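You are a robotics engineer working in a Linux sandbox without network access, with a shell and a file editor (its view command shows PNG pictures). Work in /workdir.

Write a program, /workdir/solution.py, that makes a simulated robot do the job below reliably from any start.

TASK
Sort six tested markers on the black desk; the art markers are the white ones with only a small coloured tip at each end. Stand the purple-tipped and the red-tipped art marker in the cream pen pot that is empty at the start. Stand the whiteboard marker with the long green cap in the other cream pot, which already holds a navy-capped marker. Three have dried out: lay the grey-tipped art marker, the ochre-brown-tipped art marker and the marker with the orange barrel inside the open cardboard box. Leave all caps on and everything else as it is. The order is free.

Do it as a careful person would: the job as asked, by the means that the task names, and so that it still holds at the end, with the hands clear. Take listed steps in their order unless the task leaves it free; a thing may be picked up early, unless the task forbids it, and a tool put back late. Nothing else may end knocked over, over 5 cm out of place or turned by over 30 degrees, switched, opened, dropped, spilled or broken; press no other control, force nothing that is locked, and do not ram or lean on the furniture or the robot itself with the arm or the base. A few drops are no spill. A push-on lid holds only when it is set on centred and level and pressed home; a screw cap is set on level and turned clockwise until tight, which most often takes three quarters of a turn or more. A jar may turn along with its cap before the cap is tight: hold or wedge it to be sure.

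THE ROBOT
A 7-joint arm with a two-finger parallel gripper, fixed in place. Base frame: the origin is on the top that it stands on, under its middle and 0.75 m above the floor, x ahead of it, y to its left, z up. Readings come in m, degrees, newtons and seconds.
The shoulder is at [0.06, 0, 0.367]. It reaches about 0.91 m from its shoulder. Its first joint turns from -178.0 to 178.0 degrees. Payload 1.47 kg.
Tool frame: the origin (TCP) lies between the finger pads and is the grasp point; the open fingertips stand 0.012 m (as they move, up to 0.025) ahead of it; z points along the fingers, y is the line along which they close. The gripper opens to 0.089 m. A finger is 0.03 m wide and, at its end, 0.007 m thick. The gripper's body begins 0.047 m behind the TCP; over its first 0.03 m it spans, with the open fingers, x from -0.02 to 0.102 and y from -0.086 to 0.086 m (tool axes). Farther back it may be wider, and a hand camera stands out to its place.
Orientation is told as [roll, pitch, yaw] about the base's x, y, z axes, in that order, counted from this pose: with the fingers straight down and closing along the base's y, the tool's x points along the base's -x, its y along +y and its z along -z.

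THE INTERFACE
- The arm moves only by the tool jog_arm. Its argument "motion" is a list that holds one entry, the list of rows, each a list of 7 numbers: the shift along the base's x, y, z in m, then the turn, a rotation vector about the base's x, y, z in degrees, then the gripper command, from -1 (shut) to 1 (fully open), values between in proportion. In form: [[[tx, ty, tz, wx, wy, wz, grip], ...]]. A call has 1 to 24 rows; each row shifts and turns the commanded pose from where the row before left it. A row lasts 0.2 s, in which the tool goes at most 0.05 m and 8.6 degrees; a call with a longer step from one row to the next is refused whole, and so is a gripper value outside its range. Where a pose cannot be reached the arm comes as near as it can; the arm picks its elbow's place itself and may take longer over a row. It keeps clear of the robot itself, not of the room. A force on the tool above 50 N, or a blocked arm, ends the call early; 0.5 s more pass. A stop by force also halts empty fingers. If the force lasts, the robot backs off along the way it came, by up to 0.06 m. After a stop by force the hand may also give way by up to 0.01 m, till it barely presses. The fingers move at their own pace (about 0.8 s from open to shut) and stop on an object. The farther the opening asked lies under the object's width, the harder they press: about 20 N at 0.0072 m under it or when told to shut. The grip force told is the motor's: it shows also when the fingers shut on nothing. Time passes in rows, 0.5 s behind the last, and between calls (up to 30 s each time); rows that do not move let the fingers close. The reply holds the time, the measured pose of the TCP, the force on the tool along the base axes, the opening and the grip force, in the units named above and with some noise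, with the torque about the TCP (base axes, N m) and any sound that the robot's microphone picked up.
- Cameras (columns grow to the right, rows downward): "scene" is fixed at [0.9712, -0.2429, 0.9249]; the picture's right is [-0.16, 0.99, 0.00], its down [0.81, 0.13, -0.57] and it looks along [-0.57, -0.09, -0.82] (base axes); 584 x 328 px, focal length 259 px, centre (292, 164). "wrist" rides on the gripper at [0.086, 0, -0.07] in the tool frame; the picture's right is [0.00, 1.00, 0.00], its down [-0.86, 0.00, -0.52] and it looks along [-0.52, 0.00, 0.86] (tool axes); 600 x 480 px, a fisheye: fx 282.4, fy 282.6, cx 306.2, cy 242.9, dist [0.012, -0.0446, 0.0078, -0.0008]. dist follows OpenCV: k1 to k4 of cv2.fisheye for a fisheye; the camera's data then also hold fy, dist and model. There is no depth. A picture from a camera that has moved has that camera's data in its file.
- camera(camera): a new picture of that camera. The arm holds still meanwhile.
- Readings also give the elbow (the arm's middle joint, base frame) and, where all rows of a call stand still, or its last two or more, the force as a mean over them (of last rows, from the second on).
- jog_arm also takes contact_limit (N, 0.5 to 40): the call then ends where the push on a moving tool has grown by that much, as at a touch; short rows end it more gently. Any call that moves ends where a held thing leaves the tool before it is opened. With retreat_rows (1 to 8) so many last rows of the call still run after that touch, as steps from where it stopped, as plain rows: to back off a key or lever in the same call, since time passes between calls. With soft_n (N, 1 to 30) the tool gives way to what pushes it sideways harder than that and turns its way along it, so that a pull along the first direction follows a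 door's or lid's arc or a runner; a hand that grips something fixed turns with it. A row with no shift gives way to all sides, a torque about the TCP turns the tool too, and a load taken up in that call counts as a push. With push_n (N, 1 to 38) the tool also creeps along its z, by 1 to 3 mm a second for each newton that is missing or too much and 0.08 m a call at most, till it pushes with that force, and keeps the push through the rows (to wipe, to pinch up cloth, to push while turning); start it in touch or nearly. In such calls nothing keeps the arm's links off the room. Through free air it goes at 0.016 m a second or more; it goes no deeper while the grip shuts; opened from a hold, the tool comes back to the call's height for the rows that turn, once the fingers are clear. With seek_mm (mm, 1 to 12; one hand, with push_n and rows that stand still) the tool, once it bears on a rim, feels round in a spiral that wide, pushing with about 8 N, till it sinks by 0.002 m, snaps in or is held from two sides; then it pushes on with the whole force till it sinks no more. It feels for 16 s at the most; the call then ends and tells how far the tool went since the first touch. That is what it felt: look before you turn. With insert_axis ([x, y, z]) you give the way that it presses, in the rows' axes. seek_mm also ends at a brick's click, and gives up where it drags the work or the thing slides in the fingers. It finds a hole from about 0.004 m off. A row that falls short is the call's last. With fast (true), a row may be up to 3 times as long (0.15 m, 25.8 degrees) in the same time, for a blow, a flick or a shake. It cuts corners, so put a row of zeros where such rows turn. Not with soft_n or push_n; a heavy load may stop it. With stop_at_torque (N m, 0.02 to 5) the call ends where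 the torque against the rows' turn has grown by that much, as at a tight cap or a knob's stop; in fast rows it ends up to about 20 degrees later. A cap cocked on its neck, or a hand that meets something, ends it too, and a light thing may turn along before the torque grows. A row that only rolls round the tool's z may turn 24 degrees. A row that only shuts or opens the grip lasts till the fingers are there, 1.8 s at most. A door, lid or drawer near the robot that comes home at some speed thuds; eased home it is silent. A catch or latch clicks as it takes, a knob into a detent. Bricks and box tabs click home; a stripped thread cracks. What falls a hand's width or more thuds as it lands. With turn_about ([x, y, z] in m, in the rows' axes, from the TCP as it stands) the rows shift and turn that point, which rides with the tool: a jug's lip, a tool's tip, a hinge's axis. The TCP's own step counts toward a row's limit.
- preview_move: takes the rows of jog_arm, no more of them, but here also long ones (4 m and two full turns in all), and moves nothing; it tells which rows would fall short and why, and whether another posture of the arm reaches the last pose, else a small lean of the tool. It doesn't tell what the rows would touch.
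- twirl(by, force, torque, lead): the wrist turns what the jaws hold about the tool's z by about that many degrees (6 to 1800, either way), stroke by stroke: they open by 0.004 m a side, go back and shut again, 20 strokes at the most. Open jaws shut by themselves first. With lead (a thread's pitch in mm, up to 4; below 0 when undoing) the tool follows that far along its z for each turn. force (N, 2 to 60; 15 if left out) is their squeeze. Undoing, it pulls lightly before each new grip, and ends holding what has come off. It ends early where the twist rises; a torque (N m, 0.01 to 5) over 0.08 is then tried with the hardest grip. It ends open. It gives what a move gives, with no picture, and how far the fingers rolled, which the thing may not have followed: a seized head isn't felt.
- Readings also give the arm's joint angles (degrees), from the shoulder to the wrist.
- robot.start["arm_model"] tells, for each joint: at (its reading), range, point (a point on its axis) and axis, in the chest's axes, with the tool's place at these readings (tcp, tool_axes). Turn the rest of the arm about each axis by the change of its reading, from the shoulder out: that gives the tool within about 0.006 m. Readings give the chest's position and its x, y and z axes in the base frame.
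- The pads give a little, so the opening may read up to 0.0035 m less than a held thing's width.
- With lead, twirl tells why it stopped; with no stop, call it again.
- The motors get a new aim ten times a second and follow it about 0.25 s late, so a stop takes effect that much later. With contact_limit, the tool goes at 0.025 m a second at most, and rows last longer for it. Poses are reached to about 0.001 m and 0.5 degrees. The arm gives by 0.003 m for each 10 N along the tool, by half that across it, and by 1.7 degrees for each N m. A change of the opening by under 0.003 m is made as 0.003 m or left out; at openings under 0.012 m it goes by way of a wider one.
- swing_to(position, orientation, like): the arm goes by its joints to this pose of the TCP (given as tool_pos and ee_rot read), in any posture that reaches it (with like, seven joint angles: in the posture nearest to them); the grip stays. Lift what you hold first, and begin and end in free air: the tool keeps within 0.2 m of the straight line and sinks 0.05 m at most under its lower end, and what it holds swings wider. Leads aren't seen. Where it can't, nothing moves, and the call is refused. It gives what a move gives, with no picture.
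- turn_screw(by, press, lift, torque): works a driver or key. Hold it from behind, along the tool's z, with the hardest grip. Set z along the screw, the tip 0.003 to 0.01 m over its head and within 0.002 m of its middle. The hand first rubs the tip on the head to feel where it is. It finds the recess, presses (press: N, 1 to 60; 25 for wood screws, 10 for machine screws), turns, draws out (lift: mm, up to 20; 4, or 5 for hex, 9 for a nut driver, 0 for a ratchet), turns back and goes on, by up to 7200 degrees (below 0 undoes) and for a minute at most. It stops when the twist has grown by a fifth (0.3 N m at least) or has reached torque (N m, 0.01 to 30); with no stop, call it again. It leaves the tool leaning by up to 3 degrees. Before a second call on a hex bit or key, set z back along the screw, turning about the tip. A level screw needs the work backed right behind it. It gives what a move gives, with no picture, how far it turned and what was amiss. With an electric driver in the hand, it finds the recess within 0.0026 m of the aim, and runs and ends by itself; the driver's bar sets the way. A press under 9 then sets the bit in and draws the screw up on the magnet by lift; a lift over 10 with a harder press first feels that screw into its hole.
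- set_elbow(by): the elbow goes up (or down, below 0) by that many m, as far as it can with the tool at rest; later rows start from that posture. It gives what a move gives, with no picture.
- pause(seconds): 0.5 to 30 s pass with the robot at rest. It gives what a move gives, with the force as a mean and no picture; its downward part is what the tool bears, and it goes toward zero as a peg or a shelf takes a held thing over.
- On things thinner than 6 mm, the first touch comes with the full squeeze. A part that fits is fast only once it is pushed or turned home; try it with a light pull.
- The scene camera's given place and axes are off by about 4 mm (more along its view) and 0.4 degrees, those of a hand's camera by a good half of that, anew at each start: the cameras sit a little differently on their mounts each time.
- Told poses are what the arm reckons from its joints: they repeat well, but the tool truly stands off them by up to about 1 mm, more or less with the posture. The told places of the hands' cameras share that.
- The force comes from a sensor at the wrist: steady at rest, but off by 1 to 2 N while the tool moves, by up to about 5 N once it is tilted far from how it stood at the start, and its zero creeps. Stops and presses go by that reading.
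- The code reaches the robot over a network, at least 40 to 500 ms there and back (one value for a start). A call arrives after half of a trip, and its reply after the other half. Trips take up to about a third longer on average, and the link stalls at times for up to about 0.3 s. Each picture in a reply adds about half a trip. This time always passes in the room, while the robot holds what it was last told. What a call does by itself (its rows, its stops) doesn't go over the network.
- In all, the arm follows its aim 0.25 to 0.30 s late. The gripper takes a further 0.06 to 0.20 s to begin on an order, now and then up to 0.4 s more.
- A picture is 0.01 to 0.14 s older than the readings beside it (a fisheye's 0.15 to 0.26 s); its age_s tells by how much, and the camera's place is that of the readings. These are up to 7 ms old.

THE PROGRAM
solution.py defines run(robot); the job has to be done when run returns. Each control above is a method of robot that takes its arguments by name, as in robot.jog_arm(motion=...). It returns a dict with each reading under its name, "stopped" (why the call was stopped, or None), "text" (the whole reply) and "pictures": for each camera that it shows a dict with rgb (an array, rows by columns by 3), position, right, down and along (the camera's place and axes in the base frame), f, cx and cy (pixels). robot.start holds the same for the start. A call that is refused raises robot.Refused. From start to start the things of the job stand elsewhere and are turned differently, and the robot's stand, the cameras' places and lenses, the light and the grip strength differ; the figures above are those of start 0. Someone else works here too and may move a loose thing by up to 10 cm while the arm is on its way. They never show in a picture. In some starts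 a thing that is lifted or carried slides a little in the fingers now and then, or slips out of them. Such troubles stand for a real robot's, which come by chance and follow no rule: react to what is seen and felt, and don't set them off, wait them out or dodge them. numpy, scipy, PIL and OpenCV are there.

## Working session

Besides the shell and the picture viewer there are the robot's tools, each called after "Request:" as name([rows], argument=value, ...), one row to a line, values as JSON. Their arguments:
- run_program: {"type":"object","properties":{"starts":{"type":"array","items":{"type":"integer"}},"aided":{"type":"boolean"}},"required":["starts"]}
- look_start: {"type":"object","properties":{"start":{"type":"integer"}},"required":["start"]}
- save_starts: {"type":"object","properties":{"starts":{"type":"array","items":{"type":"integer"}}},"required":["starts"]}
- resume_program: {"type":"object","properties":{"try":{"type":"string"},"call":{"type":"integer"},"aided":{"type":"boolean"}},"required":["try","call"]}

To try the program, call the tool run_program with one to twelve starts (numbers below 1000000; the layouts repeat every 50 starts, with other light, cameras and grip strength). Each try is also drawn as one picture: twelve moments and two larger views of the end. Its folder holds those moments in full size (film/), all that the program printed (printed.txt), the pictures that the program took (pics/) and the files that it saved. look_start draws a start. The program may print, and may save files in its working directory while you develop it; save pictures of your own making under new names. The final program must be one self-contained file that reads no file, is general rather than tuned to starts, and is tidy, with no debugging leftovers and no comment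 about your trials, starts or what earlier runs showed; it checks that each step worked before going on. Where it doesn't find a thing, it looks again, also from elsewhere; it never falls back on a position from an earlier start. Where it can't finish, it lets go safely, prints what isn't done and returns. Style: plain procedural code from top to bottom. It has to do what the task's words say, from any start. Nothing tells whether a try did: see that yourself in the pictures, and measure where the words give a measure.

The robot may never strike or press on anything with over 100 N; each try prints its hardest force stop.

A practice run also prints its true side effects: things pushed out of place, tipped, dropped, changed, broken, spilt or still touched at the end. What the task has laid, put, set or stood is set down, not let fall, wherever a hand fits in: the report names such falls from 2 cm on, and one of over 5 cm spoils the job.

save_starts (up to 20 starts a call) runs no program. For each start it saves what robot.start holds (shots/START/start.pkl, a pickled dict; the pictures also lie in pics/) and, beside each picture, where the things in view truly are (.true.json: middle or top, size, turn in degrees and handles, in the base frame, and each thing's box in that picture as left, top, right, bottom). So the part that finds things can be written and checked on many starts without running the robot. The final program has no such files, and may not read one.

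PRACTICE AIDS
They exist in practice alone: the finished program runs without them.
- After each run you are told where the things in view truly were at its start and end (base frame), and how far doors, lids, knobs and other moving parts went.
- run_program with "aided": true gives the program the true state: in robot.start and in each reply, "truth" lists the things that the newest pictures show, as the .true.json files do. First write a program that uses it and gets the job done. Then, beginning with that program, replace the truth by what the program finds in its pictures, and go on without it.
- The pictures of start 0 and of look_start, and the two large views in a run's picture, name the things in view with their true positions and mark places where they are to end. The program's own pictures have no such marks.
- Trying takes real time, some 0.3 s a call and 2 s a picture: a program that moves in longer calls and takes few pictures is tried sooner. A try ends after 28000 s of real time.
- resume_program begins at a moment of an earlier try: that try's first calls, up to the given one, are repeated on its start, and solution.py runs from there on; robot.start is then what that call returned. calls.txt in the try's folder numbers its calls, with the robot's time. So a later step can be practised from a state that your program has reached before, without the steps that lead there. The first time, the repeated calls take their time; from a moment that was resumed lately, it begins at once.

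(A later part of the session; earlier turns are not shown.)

```bash
cd /workdir && ls dev dev/parts && wc -l dev/parts/* && cat dev/parts/0_head* dev/parts/1_see*
```

```text
dev:
at.py
build.sh
data.py
ed.py
exp1.py
kin0.py
mont.py
parts
parts_v1
show.py
sol.py
stub.py
sum.sh
t_a.py
t_box2.py
t_boxed.py
t_boxfit.py
t_crowd.py
t_held.py
t_log.py
t_maps.py
t_o2.py
t_orange.py
t_plan.py
t_plate.py
t_pot2.py
t_pots.py
t_rel.py
t_replay.py
t_see1.py
t_see2.py
t_slide.py
t_stage2.py
t_stand.py
t_standbox.py
tr.sh
vlib.py
wrap.py
x1.py
x2.py
x3.py
xlib.py

dev/parts:
0_head.py
1_see.py
2_find.py
3_arm.py
4_plan.py
5_move.py
6_know.py
7_job.py
  112 dev/parts/0_head.py
  234 dev/parts/1_see.py
  128 dev/parts/2_find.py
  138 dev/parts/3_arm.py
  214 dev/parts/4_plan.py
   92 dev/parts/5_move.py
  178 dev/parts/6_know.py
  158 dev/parts/7_job.py
 1254 total
"""Sort six markers on a desk into two pen pots and a cardboard box.

Things are found by fitting their known shapes to the camera pictures. Grips, set-down poses and
paths are searched with a model of the arm and the hand. Lengths are in metres and angles in
radians, in the base frame unless a name says otherwise. The desk top is the plane z = 0.
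"""
import cv2
import numpy as np
from scipy.optimize import linear_sum_assignment
from scipy.spatial.transform import Rotation

# ---------------------------------------------------------------- the things of the job

GOALS = {'purple': 'empty pot', 'red': 'empty pot', 'green': 'navy pot',
         'grey': 'box', 'brown': 'box', 'orange': 'box'}
POTS = ('empty pot', 'navy pot')

# A marker is kept as its two ends, the capped one last. 'body' is the stretch of the barrel and
# 'tips' are the coloured stretches, measured from the first end; 'hue' is the colour of the tips,
# or None for black.
ART = {'length': 0.151, 'radius': 0.0073, 'barrel': 'white', 'body': (0.006, 0.145),
       'tips': ((0.001, 0.004), (0.147, 0.150))}
MARKERS = {
    'purple': dict(ART, hue=(0.25, -0.50)),
    'red': dict(ART, hue=(1.05, 0.00)),
    'brown': dict(ART, hue=(0.25, 0.40)),
    'grey': dict(ART, hue=(0.00, 0.00)),
    'green': {'length': 0.132, 'radius': 0.008, 'barrel': 'white', 'body': (0.008, 0.098),
              'tips': ((0.002, 0.006), (0.103, 0.112), (0.118, 0.128)), 'hue': (-0.68, 0.50)},
    'orange': {'length': 0.147, 'radius': 0.008, 'barrel': 'orange', 'body': (0.008, 0.117),
               'tips': ((0.003, 0.004), (0.124, 0.128), (0.134, 0.140)), 'hue': None},
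    'navy': {'length': 0.142, 'radius': 0.0085, 'barrel': 'white', 'body': (0.008, 0.105),
             'tips': ((0.002, 0.006), (0.110, 0.120), (0.126, 0.138)), 'hue': (0.00, -1.10)},
}

POT_HEIGHT, POT_FLOOR, POT_TOP_RADIUS, POT_FOOT_RADIUS = 0.113, 0.004, 0.0435, 0.0385
BOX_HALF, BOX_HEIGHT, BOX_FLOOR, BOX_WALL = np.array([0.0875, 0.0525]), 0.045, 0.003, 0.003

RIM_IN = 0.0015
UP = np.array([0.0, 0.0, 1.0])
RANDOM = np.random.default_rng(0)


# ---------------------------------------------------------------- small helpers

def dot(a, b):
    return np.einsum('...i,...i->...', a, b)


def norm(v):
    return np.sqrt(dot(v, v))


def unit(v):
    return v / (norm(v)[..., None] + 1e-12)


def vector(x, y, z):
    return np.stack(np.broadcast_arrays(x, y, z), -1)


def level(yaw):
    """The horizontal unit vector with this heading."""
    return vector(np.cos(yaw), np.sin(yaw), 0.0)


def ramp(x, zero, one):
    return np.clip((x - zero) / (one - zero), 0, 1)


def frame(first, second):
    """Orthonormal axes (as columns) that keep the first direction and come closest to the second."""
    third = unit(np.cross(first, second))
    return np.stack(np.broadcast_arrays(first, np.cross(third, first), third), -1)


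def carried(position, axes, points):
    """Points given in the tool frame, in the base frame."""
    return position[..., None, :] + points @ np.swapaxes(axes, -1, -2)


def shortfall(room, wanted):
    """A cost that is 0 with the wanted room to spare, 1 with half of it and 16 with none."""
    lack = 2 * np.maximum(1 - room / wanted, 0)
    return np.minimum(lack ** 4, 32 * lack)


def search(cost, low, high, count=400, rounds=10, seeds=None):
    """Minimise a vectorised cost within bounds by resampling ever closer round the best trials."""
    low, high = np.asarray(low, float), np.asarray(high, float)
    trials = RANDOM.uniform(low, high, (2 * count, len(low)))
    if seeds is not None:
        trials = np.vstack([np.clip(seeds, low, high), trials])
    costs = cost(trials)
    for spread in np.geomspace(0.15, 0.008, rounds):
        best = np.argsort(costs)[:max(count // 20, 4)]
        steps = RANDOM.normal(size=(count, len(low))) * RANDOM.uniform(0.2, 1, (count, 1))
        fresh = np.clip(trials[RANDOM.choice(best, count)] + spread * (high - low) * steps, low, high)
        trials, costs = np.vstack([trials[best], fresh]), np.concatenate([costs[best], cost(fresh)])
    return trials[np.argmin(costs)], costs.min()


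def polish(score, poses, spans):
    """Improve many poses at once, one coordinate after the other, in ever finer steps."""
    for share in (1, 0.4, 0.15, 0.05):
        for step in share * np.diag(spans)[np.nonzero(spans)]:
            trials = poses[:, None] + np.linspace(-1, 1, 11)[:, None] * step
            scores = score(trials.reshape(-1, len(spans))).reshape(len(poses), -1)
            poses = trials[np.arange(len(poses)), scores.argmax(1)]
    return poses, scores.max(1)


# ---------------------------------------------------------------- pictures

def white_of(picture):
    """The colour that white things have in this camera."""
    pixels = picture['rgb'].reshape(-1, 3).astype(float)
    least, most = pixels.min(1), pixels.max(1)
    neutral = (most < 250) & (most - least < 0.25 * most)
    bright = np.percentile(least[neutral], 97)
    white = np.median(pixels[neutral & (least > 0.75 * bright)], 0)
    return white * bright / white.mean()


def hue_of(rgb):
    """Red over green and green over blue, relative to the brightness."""
    return -np.diff(rgb, axis=-1) / (rgb.mean(-1, keepdims=True) + 0.05)


def make_view(picture, white, balls=()):
    """A picture with one map per material; glare and what the hand or these balls hide are NaN."""
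    raw = picture['rgb']
    rgb = cv2.GaussianBlur(raw.astype(np.float32), (0, 0), 0.6) / white.astype(np.float32)
    hue = hue_of(cv2.GaussianBlur(rgb, (0, 0), 0.8))
    glare = cv2.morphologyEx((raw.min(2) > 240).astype(np.uint8), cv2.MORPH_OPEN, np.ones((4, 4)))
    blind = cv2.dilate(glare, np.ones((5, 5)))
    for centre, radius in balls:
        cv2.circle(blind, np.rint(pixels_of(picture, centre)).astype(int).tolist(), int(radius / pixel_size(picture, centre)), 1, -1)
    blind = blind > 0
    if 'dist' in picture:
        rows, columns = np.indices(blind.shape)
        blind |= (rows > 418) | (np.hypot(columns - picture['cx'], rows - picture['cy']) > 295)
    rgb[blind] = np.nan
    light, red, yellow = rgb.mean(2), hue[..., 0], hue[..., 1]
    cream = ramp(yellow, 0.03, 0.08) * ramp(yellow, 0.30, 0.22) * ramp(red, 0.17, 0.11) * ramp(red, -0.03, 0.02)
    card = ramp(yellow, 0.13, 0.22) * ramp(red, 0.12, 0.20) * ramp(red, 0.60, 0.45)
    return dict(picture, rgb=rgb, light=light, yellow=yellow, white=np.minimum(rgb.min(2), 1.1),
                orange=np.clip(rgb[..., 0] - 1.6 * rgb[..., 2], 0, 1) * ramp(yellow, 0.1, 0.3) * 2,
                cream=cream * ramp(light, 0.15, 0.45), card=card * ramp(light, 0.07, 0.18))


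def pixels_of(view, points):
    """Where points lie in the picture, as columns and rows."""
    rays = points - view['position']
    x, y, z = rays @ view['right'], rays @ view['down'], rays @ view['along']
    if 'dist' in view:
        off = np.hypot(x, y) + 1e-9
        angle = np.minimum(np.arctan2(off, z), 1.3)
        scale = angle * np.polyval([*view['dist'][::-1], 1], angle ** 2) / off
    else:
        scale = 1 / np.maximum(z, 0.01)
    return view['cx'] + view['f'] * x * scale, view['cy'] + view.get('fy', view['f']) * y * scale


def sample(view, key, points):
    """The values of a map where the points appear."""
    columns, rows = (c.reshape(len(points), -1).astype(np.float32) for c in pixels_of(view, points))
    values = cv2.remap(view[key], columns, rows, cv2.INTER_LINEAR, borderValue=(np.nan,) * 4)
    return values.reshape(points.shape[:-1] + view[key].shape[2:])


def seen_mean(values, share=0.6):
    """The mean of each trial's visible samples, lowered when less than that share is visible."""
    values = values.reshape(len(values), -1)
    return np.nansum(values, 1) / np.maximum(np.isfinite(values).sum(1), share * values.shape[1])


def pixel_size(view, points):
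    return norm(points - view['position']) / view['f']


def edge_step(view, key, points, outward, wide):
    """How much a map falls across an outline, taken both closely and more widely."""
    near = 1.2 * pixel_size(view, points)[..., None]
    steps = [sample(view, key, points - d * outward) - sample(view, key, points + d * outward)
             for d in (near, np.maximum(wide, 1.5 * near))]
    return (steps[0] + steps[1]) / 2


# ---------------------------------------------------------------- how well a shape fits a view

def pot_score(view, places):
    """How well a pot fits at these places: cream inside its dark rim, and cream up to its outline."""
    foot = vector(places[:, 0], places[:, 1], 0.0)[:, None]
    outward = level(np.arange(24) * np.pi / 12)
    rim = foot + POT_TOP_RADIUS * outward + (POT_HEIGHT - 0.003) * UP
    across = unit(np.cross(np.cross(UP, outward), rim - view['position']))
    across *= np.sign(dot(across, outward))[..., None]
    inside = rim - (0.004 + 1.2 * pixel_size(view, rim))[..., None] * across
    darker = 1 - sample(view, 'light', rim) / (sample(view, 'light', inside) + 0.03)
    ring = seen_mean(ramp(darker, 0, 0.7) * ramp(sample(view, 'cream', inside), 0.05, 0.5), 0.5)

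    to_camera = view['position'] - foot
    facing = np.arctan2(to_camera[..., 1], to_camera[..., 0])
    taper = (POT_TOP_RADIUS - POT_FOOT_RADIUS) / POT_HEIGHT
    limb = np.arccos(np.minimum((POT_FOOT_RADIUS + taper * view['position'][2]) / (norm(to_camera[..., :2]) + 1e-6), 1))
    steps = np.linspace(-1, 1, 14)
    outward = level(facing + np.hstack([0.8 * limb * steps[::2], limb * np.sign(steps), np.pi + (np.pi - limb) * steps]))
    heights = np.hstack([np.full(7, 0.002), 0.1 * np.abs(steps), np.full(14, POT_HEIGHT - 0.004)])
    radii = POT_FOOT_RADIUS + taper * heights - RIM_IN * (heights > 0.105)
    edges = edge_step(view, 'cream', foot + radii[:, None] * outward + heights[:, None] * UP, outward, 0.006)
    side_shown = ramp(limb[:, 0], 0.5, 1.1)
    outline = (side_shown * seen_mean(edges[:, :21], 0.4) + 0.7 * seen_mean(edges[:, 21:], 0.4)) / (side_shown + 0.7)
    return np.sqrt(np.maximum(outline, 0) * (0.1 + 0.9 * ring))


def box_points(poses, local):
    """Points given in the box's own frame, for each pose (x, y, yaw)."""
    long, across = level(poses[:, 2])[:, None], level(poses[:, 2] + np.pi / 2)[:, None]
    middle = vector(poses[:, 0], poses[:, 1], 0.0)[:, None]
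    return middle + local[..., :1] * long + local[..., 1:2] * across + local[..., 2:] * UP


def box_score(view, poses):
    """Cardboard inside the outline of the box and none outside."""
    long, short = np.linspace(-0.85, 0.85, 7), np.linspace(-0.75, 0.75, 5)
    local = np.vstack([vector(long, side, 0.0) for side in (-1, 1)] + [vector(side, short, 0.0) for side in (-1, 1)])
    foot = box_points(poses, local * [*BOX_HALF, 0])
    outward = box_points(poses * [0, 0, 1], np.trunc(local))
    from_outside = dot(view['position'] - foot, outward) > 0
    outline = foot + np.where(from_outside, 0, BOX_HEIGHT)[..., None] * UP
    edges = seen_mean(edge_step(view, 'card', outline, outward, 0.005), 0.5)
    beyond = seen_mean(np.hstack([sample(view, 'card', outline + off * outward) for off in (0.01, 0.018)]), 0.3)
    filled = seen_mean(sample(view, 'card', box_points(poses, local * [0.05, 0.02, 0] + BOX_HEIGHT * UP)), 0.3)
    return (edges - beyond) * ramp(filled, 0.02, 0.15)


def marker_score(view, name, ends):
    """How well a marker's barrel fits between these ends: its flanks and where it stops."""
    kind = MARKERS[name]
    key, radius, (first, last) = kind['barrel'], kind['radius'], kind['body']
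    along = unit(ends[:, 1] - ends[:, 0])[:, None]
    axis = ends[:, :1] + np.append(np.linspace(first + 0.004, last - 0.004, 12), [first, last])[:, None] * along
    side = unit(np.cross(along, axis - view['position']))
    barrel = sample(view, key, axis[:, :12])
    scale = np.maximum(seen_mean(barrel, 0.3), 0.3)[:, None] / 2
    flanks = [edge_step(view, key, axis[:, :12] + 0.9 * radius * s, s, 0.003) for s in (side[:, :12], -side[:, :12])]
    skin = axis[:, 12:] + radius * np.cross(along, side[:, 12:])
    stops = edge_step(view, key, skin, along * [[-1], [1]], 0.004)
    outline = 0.65 * seen_mean(np.tanh(np.hstack(flanks) / scale)) + 0.35 * seen_mean(np.tanh(stops / scale), 0.7)
    return seen_mean(ramp(barrel, 0.15, 0.35)) * outline


def tip_colours(view, name, ends):
    """The colours found at three places on each coloured stretch of a marker."""
    kind = MARKERS[name]
    along = unit(ends[:, 1] - ends[:, 0])[:, None]
    axis = ends[:, :1] + np.concatenate([np.linspace(*stretch, 3) for stretch in kind['tips']])[:, None] * along
    facing = np.cross(along, unit(np.cross(along, axis - view['position'])))
    return sample(view, 'rgb', axis + 0.5 * kind['radius'] * facing).reshape(len(ends), -1, 3, 3)


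def hue_match(name, hues):
    """How far hues are those of a marker's tips, from 0 to 1. Blur may have paled them."""
    wanted = np.array(MARKERS[name]['hue'])
    if not wanted.any():
        return ramp(norm(hues), 0.20, 0.11)
    return ramp(norm(hues) / norm(wanted), 0.2, 0.5) * ramp(dot(unit(hues), unit(wanted)), 0.80, 0.93)


def tip_score(view, name, ends):
    """How well the colour of a marker's tips is found at these ends."""
    colours = tip_colours(view, name, ends)
    if MARKERS[name]['hue'] is None:
        return seen_mean(ramp(colours.mean(-1), 0.4, 0.2), 0.7)
    hues = hue_of(colours)
    strongest = np.take_along_axis(hues, np.nan_to_num(norm(hues)).argmax(2)[..., None, None], 2)
    return seen_mean(hue_match(name, strongest), 0.7)


def solitude(view, ends):
    """Whether markers lie by themselves (1) or in a close row with others (0)."""
    axis = ends[:, :1] + np.linspace(0.25, 0.75, 4)[:, None] * (ends[:, 1:] - ends[:, :1])
    aside = np.linspace(0.012, 0.045, 12)[:, None, None] * np.cross(UP, unit(ends[:, 1] - ends[:, 0]))[:, None, None]
    white = np.maximum(seen_mean(sample(view, 'white', axis)), 0.5)[:, None, None]
    taken = [seen_mean(ramp(sample(view, 'white', axis[:, None] + side) / white, 0.3, 0.7), 0.3) for side in (aside, -aside)]
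    return ramp(np.minimum(*taken), 0.45, 0.25)


def round_about(view, points, toward, radius):
    """Five points on the half circle round each point that faces this way in the picture."""
    axes = frame(unit(points - view['position']), toward + 0.001 * view['right'])
    turns = np.linspace(-1.5, 1.5, 5)[:, None]
    return points + radius * (np.cos(turns) * axes[..., 1] + np.sin(turns) * axes[..., 2])


def standing_score(view, name, foot, top):
    """How well a marker fits in a pot, seen from above: a coloured top, and a barrel paler than the pot."""
    radius, along = MARKERS[name]['radius'], unit(top - foot)[:, None]
    head = top[:, None] - 0.002 * along
    on, over, beyond = (seen_mean(hue_match(name, hue_of(sample(view, 'rgb', round_about(view, head, along, size * radius)))))
                        for size in (-0.55, 0.55, 1.4))
    axis = foot[:, None] + np.linspace(0.008, 0.095, 10)[:, None] * along
    side = unit(np.cross(along + 0.001 * view['right'], axis - view['position']))
    flanks = seen_mean(np.hstack([edge_step(view, 'pale', axis + radius * s, s, 0.004) for s in (side, -side)]))
    past_foot = seen_mean(sample(view, 'pale', round_about(view, foot[:, None], -along, 1.4 * radius)))
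    barrel = 0.4 * flanks + 0.35 * seen_mean(sample(view, 'pale', axis)) + 0.25 * (1 - past_foot)
    return ((on + over) / 2 - 0.6 * beyond) * (0.4 + 0.6 * barrel)


def lying(name, poses, floor):
    """The ends of a lying marker at each pose: x, y, heading and a shift along it."""
    x, y, heading, shift = poses.T
    stations = shift[:, None] + np.array([-0.5, 0.5]) * MARKERS[name]['length']
    return vector(x, y, floor + MARKERS[name]['radius'])[:, None] + stations[..., None] * level(heading)[:, None]


def turned_round(name, ends):
    """The ends that a marker would have with its barrel in the same place but its cap on the other side."""
    barrel_middle = ends[0] + np.mean(MARKERS[name]['body']) * unit(ends[1] - ends[0])
    return 2 * barrel_middle - ends


def bars_in(view, key, middle, span, count):
    """Poses (x, y, yaw) of the clearest marker-wide bars of a map, seen from above."""
    step = 0.002
    ticks = np.arange(-span, span, step)
    top = np.nan_to_num(sample(view, key, vector(middle[0] + ticks, middle[1] + ticks[:, None], 0.008)))
    size, centre = top.shape, ((len(ticks) - 1) / 2,) * 2
    yaws, strengths = np.arange(0, np.pi, np.pi / 36), []
    for yaw in yaws:
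        turn = cv2.getRotationMatrix2D(centre, np.degrees(yaw), 1)
        lines = cv2.blur(cv2.warpAffine(top, turn, size), (45, 1))
        core, gaps = cv2.blur(lines, (1, 3)), cv2.erode(lines, np.ones((4, 1)))
        bar = core - np.maximum(np.roll(gaps, 5, 0), np.roll(gaps, -5, 0))
        strengths.append(cv2.warpAffine(bar, turn, size, flags=cv2.WARP_INVERSE_MAP | cv2.INTER_LINEAR))
    strength, heading, bars = np.max(strengths, 0), yaws[np.argmax(strengths, 0)], []
    while not bars or len(bars) < count and strength.max() > 0.05:
        row, column = np.unravel_index(strength.argmax(), size)
        yaw = heading[row, column]
        bars.append([middle[0] + ticks[column], middle[1] + ticks[row], yaw])
        reach = np.array([np.cos(yaw), np.sin(yaw)]) * 0.06 / step
        cv2.line(strength, *(np.rint([column, row] + s * reach).astype(int).tolist() for s in (-1, 1)), 0, 7)
    return bars
```

```bash
cd /workdir && cat dev/parts/2_find*
```

```text
# ---------------------------------------------------------------- finding things in a view

def places_showing(view, key, middle, span, height, share):
    """The points of a grid on the desk above which this map is strong enough."""
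    grid = middle[:2] + np.mgrid[-span:span:0.008, -span:span:0.008].reshape(2, -1).T
    ring = vector(grid[:, 0], grid[:, 1], height)[:, None] + np.linspace(0.015, 0.038, 8)[:, None] * level(2.4 * np.arange(8))
    return grid[np.concatenate([seen_mean(sample(view, key, part), 0.3) for part in np.array_split(ring, 4)]) > share]


def best_fits(score, poses, spans, count, apart):
    """The best few of these poses, each polished and with its score, the best first."""
    if not len(poses):
        return []
    scores = np.concatenate([score(part) for part in np.array_split(poses, len(poses) // 4000 + 1)])
    seeds = []
    for _ in range(count):
        near = norm(poses[:, :2] - poses[scores.argmax(), :2]) < apart
        seeds.extend(poses[near][np.argsort(-scores[near])[:8]])
        scores[near] = -1
    fits = []
    for pose, value in sorted(zip(*polish(score, np.array(seeds), spans)), key=lambda fit: -fit[1]):
        if all(norm(pose[:2] - other[:2]) > apart for other, _ in fits):
            fits.append((pose, value))
    return fits


def pots_in(view, middle, span):
    places = places_showing(view, 'cream', middle, span, 0.1, 0.15)
    return best_fits(lambda trials: pot_score(view, trials), places, [0.01, 0.01], 5, 0.08)


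def boxes_in(view, middle, span):
    places = places_showing(view, 'card', middle, span, 0.04, 0.1)
    poses = np.vstack([np.c_[places, np.full(len(places), yaw)] for yaw in np.arange(18) * np.pi / 18])
    return best_fits(lambda trials: box_score(view, trials), poses, [0.01, 0.01, 0.12], 3, 0.1)


def barrels_in(view, name, middle, span, floor):
    """The ends and scores of barrels like this marker's that lie round about the middle, the best first."""
    bars = bars_in(view, MARKERS[name]['barrel'], middle, span, int(120 * span))

    def score(poses):
        return marker_score(view, name, lying(name, poses, floor))

    shifts = np.arange(-0.06, 0.061, 0.003)
    seeds = np.array([[[x, y, yaw + half, shift] for shift in shifts] for x, y, yaw in bars for half in (0, np.pi)])
    scores = score(seeds.reshape(-1, 4)).reshape(len(seeds), -1)
    seeds = seeds[np.arange(len(seeds)), scores.argmax(1)][np.argsort(-scores.max(1))[:24]]
    poses, scores = polish(score, seeds, [0.003, 0.003, 0.06, 0.005])
    order = np.argsort(-scores)
    return lying(name, poses[order], floor), scores[order]


def in_box(box, points):
    return (np.abs((points - middle_of(box)) @ frame(level(box[2]), UP))[..., ::2] < BOX_HALF + 0.002).all(-1)


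def marker_in(view, name, middle, span, box):
    """The ends of the best match for a loose marker on the desk round about the middle, and its score."""
    ends, scores = barrels_in(view, name, middle, span, 0.0)
    scores = scores * tip_score(view, name, ends) * solitude(view, ends) * ~in_box(box, ends.mean(1))
    return ends[scores.argmax()], scores.max()


def boxed_in(view, name, box):
    """The ends of each barrel like this marker's that lies flat in the box. Its shadow spoils the tips' colours."""
    found = []
    for ends, score in zip(*barrels_in(view, name, box, 0.1, BOX_FLOOR)):
        if score > 0.55 and in_box(box, ends).all() and all(distance_to(name, other, ends.mean(0)) > 0.002 for other in found):
            found.append(ends)
    return found


def held_in(view, name, position, axes, expected):
    """Where a held marker is in the tool frame: as expected, unless it has clearly slid or turned between the pads."""
    along = unit(expected[1] - expected[0])
    pivot = expected[0] + dot([0, 0, 0.018] - expected[0], along) * along

    def ends_for(changes):
        slide, turn, sink, aside = changes.T
        ends = expected - pivot + slide[:, None, None] * along
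        ends = ends @ Rotation.from_rotvec(np.outer(turn, [0, -1, 0])).as_matrix()
        return ends + pivot + sink[:, None, None] * np.cross(along, [0, 1, 0]) + aside[:, None, None] * [0, 1, 0]

    def cost(changes):
        ends = carried(position, axes, ends_for(changes))
        return (0.05 * norm(changes / [0.03, 0.3, 0.006, 0.01])
                - marker_score(view, name, ends) - 0.3 * tip_score(view, name, ends))

    slightly, widely = np.array([[0.004, 0.015, 0.002, 0.004], [0.04, 0.6, 0.003, 0.004]])
    (_, as_expected), (change, as_changed) = search(cost, -slightly, slightly, count=250), search(cost, -widely, widely)
    if as_changed < min(as_expected - 0.11, -0.4):
        return ends_for(change[None])[0] - [0, change[3], 0]
    return expected


def cap_in_front(view, ends):
    """Whether black goes on beyond the front of a held orange barrel; None unless something paler lies behind it."""
    along = unit(ends[1] - ends[0]) * np.sign(dot(ends[0] - ends[1], view['down']))
    first, last = MARKERS['orange']['body']
    middle = (ends + turned_round('orange', ends)).mean(0) / 2
    stretch = middle + ((last - first) / 2 + np.linspace(0.016, 0.024, 5))[:, None] * along
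    view = dict(view, behind=np.maximum(view['card'], ramp(view['light'], 0.3, 0.4)))
    on, left, right = seen_mean(sample(view, 'behind', stretch + np.reshape([0, -0.012, 0.012], (3, 1, 1)) * view['right']))
    if on > 0.6:
        return False
    return True if on < 0.25 and min(left, right) > 0.6 else None


def standing_in(view, name, pot):
    """The foot and the top of a marker that stands in a pot, upright or leaning on the rim, and its score."""
    lining = np.append(pot, 0.06) + 0.035 * level(np.arange(40.0))
    cream = max(np.median(np.nan_to_num(sample(view, 'yellow', lining))), 0.06)
    view = dict(view, pale=ramp(view['yellow'], 0.95 * cream, 0.5 * cream) * ramp(view['light'], 0.08, 0.2))

    def ends_for(trials):
        foot = vector(*(pot + trials[:, :2]).T, POT_FLOOR + 0.002)
        return foot, foot + MARKERS[name]['length'] * unit(vector(*(trials[:, 2:] - trials[:, :2]).T, POT_HEIGHT))

    def cost(trials):
        through_wall = np.maximum(norm(trials[:, :2]) - 0.031, 0) + np.maximum(norm(trials[:, 2:]) - 0.037, 0)
        unsupported = np.minimum(norm(trials[:, 2:] - trials[:, :2]), np.abs(norm(trials[:, 2:]) - 0.034))
        return 30 * through_wall + 4 * unsupported - standing_score(view, name, *ends_for(trials))

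    best, value = search(cost, np.full(4, -0.038), np.full(4, 0.038), count=1000)
    return np.vstack(ends_for(best[None])), -value
```

```bash
cd /workdir && cat dev/parts/3_arm* dev/parts/4_plan*
```

```text
# ---------------------------------------------------------------- the arm and the room it needs

SHOULDER = np.array([0.06, 0.0, 0.367])
UPPER_ARM, FOREARM, HAND = np.array([[0.0525, 0, 0.293], [-0.0775, 0, 0.3425], [-0.076, 0, 0.2468]])
LOWEST_JOINTS, HIGHEST_JOINTS = np.radians([[-175, -116, -175, 0, -175, -80, -175], [175, 118, 175, 176, 175, 125, 175]])
CAMERA_PLACE, CAMERA_PITCH = np.array([0.086, 0.0, -0.07]), np.radians(31)
WIDE_OPEN, PICK_OPENING, FINGER_REACH, FINGER_HALF, FINGER_THICK = 0.089, 0.032, 0.025, 0.015, 0.007

# Balls that cover a finger (behind its tip, off its face, radius) and the hand (x, y, z, radius).
FINGER_BALLS = np.array([[0.0035, 0.0035, 0.0035], [0.009, 0.0035, 0.0035], [0.017, 0.007, 0.007], [0.027, 0.007, 0.007],
                         [0.037, 0.007, 0.007], [0.050, 0.013, 0.009], [0.061, 0.024, 0.010], [0.072, 0.040, 0.013]])
HAND_BALLS = np.array([[0, y, z, r] for y in (-0.028, 0, 0.028) for z, r in ((-0.073, 0.033), (-0.10, 0.038), (-0.135, 0.042))]
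                      + [[0.093, 0, -0.082, 0.029], [0.062, 0, -0.108, 0.018], [-0.043, 0, -0.102, 0.030],
                         [0, 0, -0.18, 0.05], [0, 0, -0.225, 0.056], [0, 0, -0.27, 0.056]])


def chain_of(joints):
    """The elbow, the wrist, the TCP and the tool's axes for each set of joint angles."""
    upper = Rotation.from_euler('ZYZ', joints[:, :3])
    fore = upper * Rotation.from_euler('Y', joints[:, 3:4])
    hand = fore * Rotation.from_euler('ZY', joints[:, 4:6])
    elbow = SHOULDER + upper.apply(UPPER_ARM)
    wrist = elbow + fore.apply(FOREARM)
    return elbow, wrist, wrist + hand.apply(HAND), (hand * Rotation.from_euler('Z', joints[:, 6:] + np.pi)).as_matrix()


def angle_about(axis, start, end):
    return np.arctan2(dot(axis, np.cross(start, end)), dot(start, end))


def joints_for(position, axes):
    """The easiest elbow-up posture for each tool pose, and how strained it is."""
    fingers = axes[:, None, :, 2]
    flange = position[:, None] - HAND[2] * fingers
    sides = frame(fingers, SHOULDER - flange)
    swivel = np.radians([0, 3, -3, 7, -7, 12, -12, 20, -20, 32, -32, 48, -48, 70, -70, 95, -95, 125, -125, 160, -160, 180])
    offset = np.cos(swivel)[:, None] * sides[..., 1] + np.sin(swivel)[:, None] * sides[..., 2]
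    wrist_axis, span = np.cross(fingers, offset), flange - HAND[0] * offset - SHOULDER
    upper, fore, stretch = norm(UPPER_ARM), norm(FOREARM), norm(span)
    lift = np.arccos(np.clip((upper ** 2 + stretch ** 2 - fore ** 2) / (2 * upper * stretch), -1, 1))
    dip = np.arccos(np.clip((fore ** 2 + stretch ** 2 - upper ** 2) / (2 * fore * stretch), -1, 1))
    upper_angle = (lift + np.arctan(UPPER_ARM[0] / UPPER_ARM[2]))[..., None]
    fore_angle = (dip - np.arctan(FOREARM[0] / FOREARM[2]))[..., None]
    line, toward, aside = np.moveaxis(frame(unit(span), wrist_axis), -1, 0)
    lean = -(dot(line, wrist_axis) / dot(toward, wrist_axis))[..., None] / np.tan(fore_angle)
    under = np.clip(lean, -1, 1) * toward - np.sqrt(np.maximum(1 - lean ** 2, 0)) * aside * np.sign(aside[..., 2:])
    upper_axis = np.cos(upper_angle) * line - np.sin(upper_angle) * under
    fore_axis = np.cos(fore_angle) * line + np.sin(fore_angle) * under
    elbow_axis = np.cross(line, under)
    shoulder_axis = unit(np.cross(UP, upper_axis))
    shoulder_axis *= np.sign(dot(shoulder_axis, elbow_axis))[..., None]
    joints = np.stack([angle_about(UP, np.array([0.0, 1.0, 0.0]), shoulder_axis),
                       angle_about(shoulder_axis, UP, upper_axis),
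                       angle_about(upper_axis, shoulder_axis, elbow_axis),
                       (upper_angle + fore_angle)[..., 0],
                       angle_about(fore_axis, elbow_axis, wrist_axis),
                       angle_about(wrist_axis, fore_axis, fingers),
                       angle_about(fingers, -wrist_axis, axes[:, None, :, 1])], -1)
    elbow = SHOULDER + upper * (np.cos(lift)[..., None] * line - np.sin(lift)[..., None] * under)
    strain = (shortfall(upper + fore + 0.002 - stretch, 0.012) + shortfall(1 - np.abs(lean[..., 0]), 0.05)
              + shortfall(np.minimum(joints - LOWEST_JOINTS, HIGHEST_JOINTS - joints), 0.3).sum(-1)
              + shortfall(elbow[..., 0] - 0.03, 0.04) + 0.5 * (1 + under[..., 2])
              + 0.15 * (joints[..., 2] ** 2 + joints[..., 4] ** 2) + joints[..., 2] ** 4 + (joints[..., 4] / 1.3) ** 4)
    best = np.arange(len(joints)), strain.argmin(1)
    return joints[best], strain[best]


def arm_balls(joints, opening):
    """Centres and radii of balls that cover the fingers, the hand and the forearm."""
    elbow, wrist, position, axes = chain_of(joints)
    behind, off, radius = FINGER_BALLS.T
    fingers = [np.c_[x * (FINGER_HALF - radius), y * (opening / 2 + off), FINGER_REACH - behind, radius]
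               for x in (-1, 0, 1) for y in (-1, 1)]
    balls = np.vstack(fingers + [HAND_BALLS])
    forearm = wrist[:, None] + np.linspace(0, 1, 5)[:, None] * (elbow - wrist)[:, None]
    return np.hstack([carried(position, axes, balls[:, :3]), forearm]), np.append(balls[:, 3], np.full(5, 0.065))


def marker_balls(name, ends):
    radius = MARKERS[name]['radius']
    stations = np.linspace(radius, MARKERS[name]['length'] - radius, 13)[:, None]
    return ends[..., :1, :] + stations * unit(ends[..., 1:, :] - ends[..., :1, :]), radius


def outside(*excesses):
    """The signed distance from a solid, from how far a point lies beyond each of its bounds."""
    return np.sqrt(sum(np.maximum(e, 0) ** 2 for e in excesses)) + np.minimum(np.max(excesses, 0), 0)


def distance_to(name, place, points):
    """How far points are from the walls of a pot or of the box, or from a marker."""
    if name in POTS:
        wall = np.interp(points[..., 2], [0, POT_HEIGHT], [POT_FOOT_RADIUS, POT_TOP_RADIUS])
        return outside(np.abs(norm(points[..., :2] - place) - wall) - 0.002, points[..., 2] - POT_HEIGHT)
    if name == 'box':
        local = np.abs((points - [*place[:2], 0]) @ frame(level(place[2]), UP))[..., ::2] - BOX_HALF + BOX_WALL / 2
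        return outside(np.abs(outside(local[..., 0], local[..., 1])) - BOX_WALL / 2, points[..., 2] - BOX_HEIGHT)
    along = unit(place[1] - place[0])
    stations = np.clip(dot(points - place[0], along), 0.004, MARKERS[name]['length'] - 0.004)
    return norm(points - place[0] - stations[..., None] * along) - MARKERS[name]['radius']


def room_for(world, centres, radii, ignore=None):
    """The least gap between each trial's balls and the robot's stand or the things on the desk."""
    x, y, z = np.moveaxis(centres, -1, 0)
    gaps = np.minimum(outside(np.abs(x) - 0.143, np.abs(y - 0.04) - 0.175, z - 0.107), np.hypot(x + 0.085, y - 0.16) - 0.035)
    low = z - radii < 0.22
    for name, place in world.items():
        near = low & (norm(centres[..., :2] - middle_of(place)[:2]) - radii < 0.16)
        if name != ignore and near.any():
            gaps[near] = np.minimum(gaps[near], distance_to(name, place, centres[near]))
    return (gaps - radii).min(-1)


def middle_of(place):
    """The point on the desk under the middle of a thing."""
    return np.append(np.atleast_2d(place)[:, :2].mean(0), 0.0)


def crowding(job, centres, radii, margin, floor=0.0, ignore=None):
    """A cost for an arm that comes too near to things, the desk, its own column or the unseen room."""
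    heights = centres[..., 2] - radii
    fingers = radii < 0.015
    column = outside(norm(centres[:, :-4, :2] - SHOULDER[:2]) - 0.075, centres[:, :-4, 2] - 0.45) - radii[:-4]
    beyond = (centres[:, ~fingers, :2] @ job['fence'][:, :2].T + job['fence'][:, 2]).max(-1) + radii[~fingers]
    return (shortfall(room_for(job['world'], centres, radii, ignore), margin)
            + shortfall(heights[:, fingers].min(1) - floor + 0.002, margin / 2)
            + shortfall(heights[:, ~fingers].min(1) - 0.015, 0.02)
            + shortfall(column.min(1), 0.03) + shortfall(0.24 - beyond.max(1), 0.05))


def fence_round(points):
    """The edges of the area that these points span. The arm keeps close to it, away from walls."""
    corners = np.array(points)[:, None, :2] + 0.001 * level(np.arange(8) * np.pi / 4)[:, :2]
    normals = level(np.arange(16) * np.pi / 8)[:, :2]
    return np.c_[normals, -(corners.reshape(-1, 2) @ normals.T).max(0)]


# ---------------------------------------------------------------- choosing poses

FEASIBLE = 14.0
PICK_LIFT, TRAVEL_MARGIN, CLOSE_MARGIN = 0.125, 0.04, 0.008
LONGEST_SWING = np.radians([40, 40, 40, 40, 70, 70, 90])


def present_joints(job):
    return np.radians(job['reading']['joint angles'])


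def travel_cost(job, joints):
    """The cost of passing through these postures with what the hand holds."""
    cost = crowding(job, *arm_balls(joints, job['opening']), TRAVEL_MARGIN, 0.05, job['held'])
    if job['held']:
        centres, radius = marker_balls(job['held'], carried(*chain_of(joints)[2:], job['in hand']))
        room = np.minimum(room_for(job['world'], centres, radius, job['held']), centres[..., 2].min(1) - 0.03)
        cost += shortfall(room, TRAVEL_MARGIN)
    return cost


def stroke_cost(job, position, axes, lift, opening, floor, ignore):
    """The cost of coming straight down to a tool pose from `lift` above it."""
    (joints, strain), (top_joints, top_strain) = joints_for(position, axes), joints_for(position + lift, axes)
    centres, radii = arm_balls(joints, opening)
    crowded = [crowding(job, centres + share * lift[..., None, :], radii, CLOSE_MARGIN, floor, ignore)
               for share in (0, 0.15, 0.5, 1)]
    return np.maximum(strain, top_strain) + np.max(crowded, 0) + shortfall(3 - np.abs(joints - top_joints)[:, 3:].max(1), 1.5)


def grip_pose(name, ends, grips):
    """Tool poses for grips (tilt along the marker, distance from its second end, roll about it).

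    The first end points to the camera's side, and the fingertips stop just short of the surface.
    """
    tilt, station, roll = (grips[:, k:k + 1] for k in range(3))
    along, above, aside = frame(unit(ends[0] - ends[1]), UP).T
    above = np.cos(roll) * above + np.sin(roll) * aside
    fingers, camera_side = np.sin(tilt) * along - np.cos(tilt) * above, np.cos(tilt) * along + np.sin(tilt) * above
    depth = MARKERS[name]['radius'] - 0.0012 - (PICK_OPENING / 2 + FINGER_THICK) * np.tan(np.abs(roll))
    corner = -0.011 * np.clip(tilt / 0.35, -1, 1)
    reach = FINGER_REACH - (depth - (FINGER_HALF - np.abs(corner)) * np.sin(np.abs(tilt))) / np.cos(tilt)
    position = ends[1] + station * along - corner * camera_side - reach * fingers
    return position, np.stack([camera_side, np.cross(fingers, camera_side), fingers], -1)


def grip_bounds(name, goal):
    length = MARKERS[name]['length']
    if goal in POTS:
        return [0.45, 0.016, -0.13], [0.95, 0.034, 0.13]
    return [-0.35, 0.3 * length, -0.13], [0.8, 0.7 * length, 0.13]


def grip_cost(job, name, goal, ends, grips):
    position, axes = grip_pose(name, ends, grips)
    tilt, station = (0.7, 0.025) if goal in POTS else (0.1, MARKERS[name]['length'] / 2)
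    liking = ((grips - [tilt, station, 0]) / [0.5, 0.03, 0.07]) ** 2
    return liking.sum(1) + stroke_cost(job, position, axes, PICK_LIFT * UP, PICK_OPENING, 0.0, name)


def rest_bounds(goal, half):
    """Bounds for the settings of `rest_pose`, with the hand's heading in one half of the circle."""
    if goal in POTS:
        return [-0.028, -0.028, half - 1.7, 0, -0.028, -0.028], [0.028, 0.028, half + 1.7, 0.03, 0.028, 0.028]
    if goal == 'box':
        return [-0.002, -0.04, half - 0.04, 0, -0.8], [0.002, 0.04, half + 0.04, 0.04, 0.8]
    return [-0.06, -0.06, half - 1.7, 0, -0.3], [0.06, 0.06, half + 1.7, 0.02, 0.3]


def rest_pose(job, name, goal, in_hand, settings):
    """The tool pose that holds a marker at its goal, and the lift that leads down to it.

    Settings are two offsets from the goal's middle, a heading, the gap left under the marker, and
    either its offsets at a pot's rim or the hand's roll about a lying marker.
    """
    heading, gap = settings[:, 2], settings[:, 3:4]
    if goal in POTS:
        in_hand = np.where((norm(in_hand[:, 0]) > norm(in_hand[:, 1]))[:, None, None], in_hand, in_hand[:, ::-1])
        along = unit(vector(*(settings[:, 4:] - settings[:, :2]).T, POT_HEIGHT))
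        first = vector(*(job['world'][goal] + settings[:, :2]).T, POT_FLOOR + 0.001) + gap * along
        across, lift = level(heading), (0.18 - gap) * along
    else:
        x, y, yaw = job['world']['box'] if goal == 'box' else job['picked at'][name]
        along, roll = level(yaw + heading), settings[:, 4:]
        middle = [x, y, floor_of(goal) + MARKERS[name]['radius']] + settings[:, :1] * level(yaw) + settings[:, 1:2] * level(yaw + np.pi / 2)
        first = middle + gap * UP - along * MARKERS[name]['length'] / 2
        across = np.cross(UP, along) * np.sign(in_hand[:, 0, :1] - in_hand[:, 1, :1])
        across, lift = np.cos(roll) * across + np.sin(roll) * UP, (0.10 - gap) * UP
    axes = frame(along, across) @ np.swapaxes(frame(unit(in_hand[:, 1] - in_hand[:, 0]), np.array([0.0, 1.0, 0.0])), 1, 2)
    return first - np.einsum('nij,nj->ni', axes, in_hand[:, 0]), axes, lift


def floor_of(goal):
    return BOX_FLOOR if goal == 'box' else 0.0


def release_opening(name):
    return 2 * MARKERS[name]['radius'] + 0.006


def rest_cost(job, name, goal, in_hand, settings):
    position, axes, lift = rest_pose(job, name, goal, in_hand, settings)
    centres, radius = marker_balls(name, carried(position, axes, in_hand))
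    room = np.min([room_for(job['world'], centres + share * lift[:, None], radius, name) for share in (0, 0.2, 0.45)], 0)
    cost = (stroke_cost(job, position, axes, lift, release_opening(name), floor_of(goal), name)
            + (settings[:, 3] / 0.011) ** 2)
    more_to_come = sum(GOALS[other] == goal and other not in job['inside'] for other in GOALS) > 1
    if goal in POTS:
        return cost + shortfall(room, 0.014) + (norm(settings[:, 4:] - settings[:, :2]) / 0.05) ** 2
    if goal == 'box':
        return cost + shortfall(room, 0.008) + (settings[:, 4] / 0.6) ** 2 + more_to_come * (0.04 - np.abs(settings[:, 1])) / 0.015
    return cost + shortfall(room, 0.025) + (norm(settings[:, :2]) / 0.04) ** 2


def plan_rest(job, name, goal):
    """The best settings to put the held marker down at a goal, and their cost."""
    in_hand = job['in hand'][None]
    return min((search(lambda settings: rest_cost(job, name, goal, in_hand, settings), *rest_bounds(goal, half))
                for half in (0, np.pi)), key=lambda plan: plan[1])


def plan_grip(job, name, goal):
    """The grip that best serves both picking a marker up and putting it at its goal.

    Returns which way round the marker is taken (1 or -1), the grip and the cost.
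    """
    plans = []
    for way, half in ((1, 0), (1, np.pi), (-1, 0), (-1, np.pi)):
        ends = job['world'][name][::way]

        def cost(trials):
            position, axes = grip_pose(name, ends, trials[:, :3])
            in_hand = (ends - position[:, None]) @ axes
            return grip_cost(job, name, goal, ends, trials[:, :3]) + rest_cost(job, name, goal, in_hand, trials[:, 3:])

        best, total = search(cost, *np.hstack([grip_bounds(name, goal), rest_bounds(goal, half)]), count=200)
        plans.append((way, best[:3], total + 1.5 * (name == 'green' and way < 0)))
    return min(plans, key=lambda plan: plan[2])


def rake_pose(name, ends, tilt, pull):
    """Tool poses that lean out over a marker with the fingertips on its far side, drawn in by `pull`."""
    outward = unit(np.cross(ends[1] - ends[0], UP))
    outward *= np.sign(dot(outward, ends.mean(0) - SHOULDER))
    tilt, pull = np.reshape(tilt, (-1, 1)), np.reshape(pull, (-1, 1))
    fingers, camera_side = np.sin(tilt) * outward - np.cos(tilt) * UP, np.cos(tilt) * outward + np.sin(tilt) * UP
    beyond = MARKERS[name]['radius'] / np.cos(tilt) + 0.005 * np.tan(tilt) - pull
    edge = middle_of(ends) + beyond * outward + 0.002 * UP
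    position = edge + FINGER_HALF * camera_side - FINGER_REACH * fingers
    return position, np.stack([camera_side, np.cross(fingers, camera_side), fingers], -1), outward


def plan_rake(job, name):
    """The tilt, the gap behind the marker and the pull that bring it within easy reach, and the cost."""
    ends = job['world'][name]

    def cost(trials):
        tilt, gap, pull = trials.T
        position, axes, outward = rake_pose(name, ends, tilt, -gap)
        drawn = ends - pull[:, None, None] * outward
        room = np.min([room_for(job['world'], *marker_balls(name, ends + share * (drawn - ends)), name)
                       for share in (0.25, 0.5, 0.75, 1)], 0)
        too_far = np.maximum(norm(drawn.mean(1)[:, :2] - SHOULDER[:2]) - 0.68, 0)
        return (0.3 * stroke_cost(job, position, axes, 0.06 * UP - 0.01 * outward, PICK_OPENING, 0.0, name) + tilt ** 2
                + shortfall(gap + 0.004, 0.012) + shortfall(room, 0.02) + (too_far / 0.04) ** 2 + pull)

    return search(cost, [0.1, 0.0, 0.03], [1.0, 0.008, 0.18], count=200)


def plan_look(job, target, distance, slant, like):
    """A tool pose whose camera sees the target from about that far and slant, in a posture near `like`.

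    The target shows beside a held marker, but behind the orange one, whose cap is told against it.
    """
    raised = 0.36 if job['held'] else 0.2
    aside = {None: 0.0, 'orange': 0.0}.get(job['held'], 0.32)

    def pose(trials):
        sight, pitch = unit(vector(trials[:, 0], trials[:, 1], -1.0)), CAMERA_PITCH - trials[:, 3]
        ray = unit(vector(-np.sin(pitch), aside * np.sign(trials[:, 5]), np.cos(pitch)))
        axes = frame(sight, level(trials[:, 2])) @ np.swapaxes(frame(ray, np.array([0.0, 1.0, 0.0])), 1, 2)
        return target - trials[:, 4:5] * sight - axes @ CAMERA_PLACE, axes

    def cost(trials):
        joints, strain = joints_for(*pose(trials))
        liking = ((trials[:, [0, 1, 3, 4]] - [*slant[:2], raised, distance]) / [0.2, 0.2, 0.15, 0.2 * distance]) ** 2
        return strain + travel_cost(job, joints) + liking.sum(1) + 0.2 * ((joints - like) ** 2).sum(1)

    best, _ = search(cost, [-1.2, -1.2, -4, 0, 0.7 * distance, -1], [1.2, 1.2, 4, 0.45, 1.6 * distance, 1], count=200)
    return [part[0] for part in pose(best[None])]


def plan_path(job, goal):
    """Postures, each near the last, that lead to a goal posture through free air: straight there, or with a detour."""
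    start = present_joints(job)

    def path(detours, legs):
        shares = np.linspace(0, 1, legs + 1)[1:, None]
        aside = ramp(np.minimum(shares, 1 - shares), 0, 0.2) * detours[:, None]
        return np.clip(start + shares * (goal - start) + aside, LOWEST_JOINTS, HIGHEST_JOINTS)

    def cost(detours):
        postures = path(detours, 25)
        return travel_cost(job, postures.reshape(-1, 7)).reshape(len(postures), -1).mean(1) + 0.3 * norm(detours)

    straight = np.zeros((1, 7))
    if (directly := cost(straight)[0]) > 0.1:
        seeds = RANDOM.normal(size=(20, 7)) * np.linspace(0, 0.2, 20)[:, None]
        detour, value = search(cost, np.full(7, -0.6), np.full(7, 0.6), count=50, seeds=seeds)
        if value < directly - 0.05:
            return path(detour[None], 5)[0]
    return path(straight, int((np.abs(goal - start) / LONGEST_SWING).max()) + 1)[0]
```

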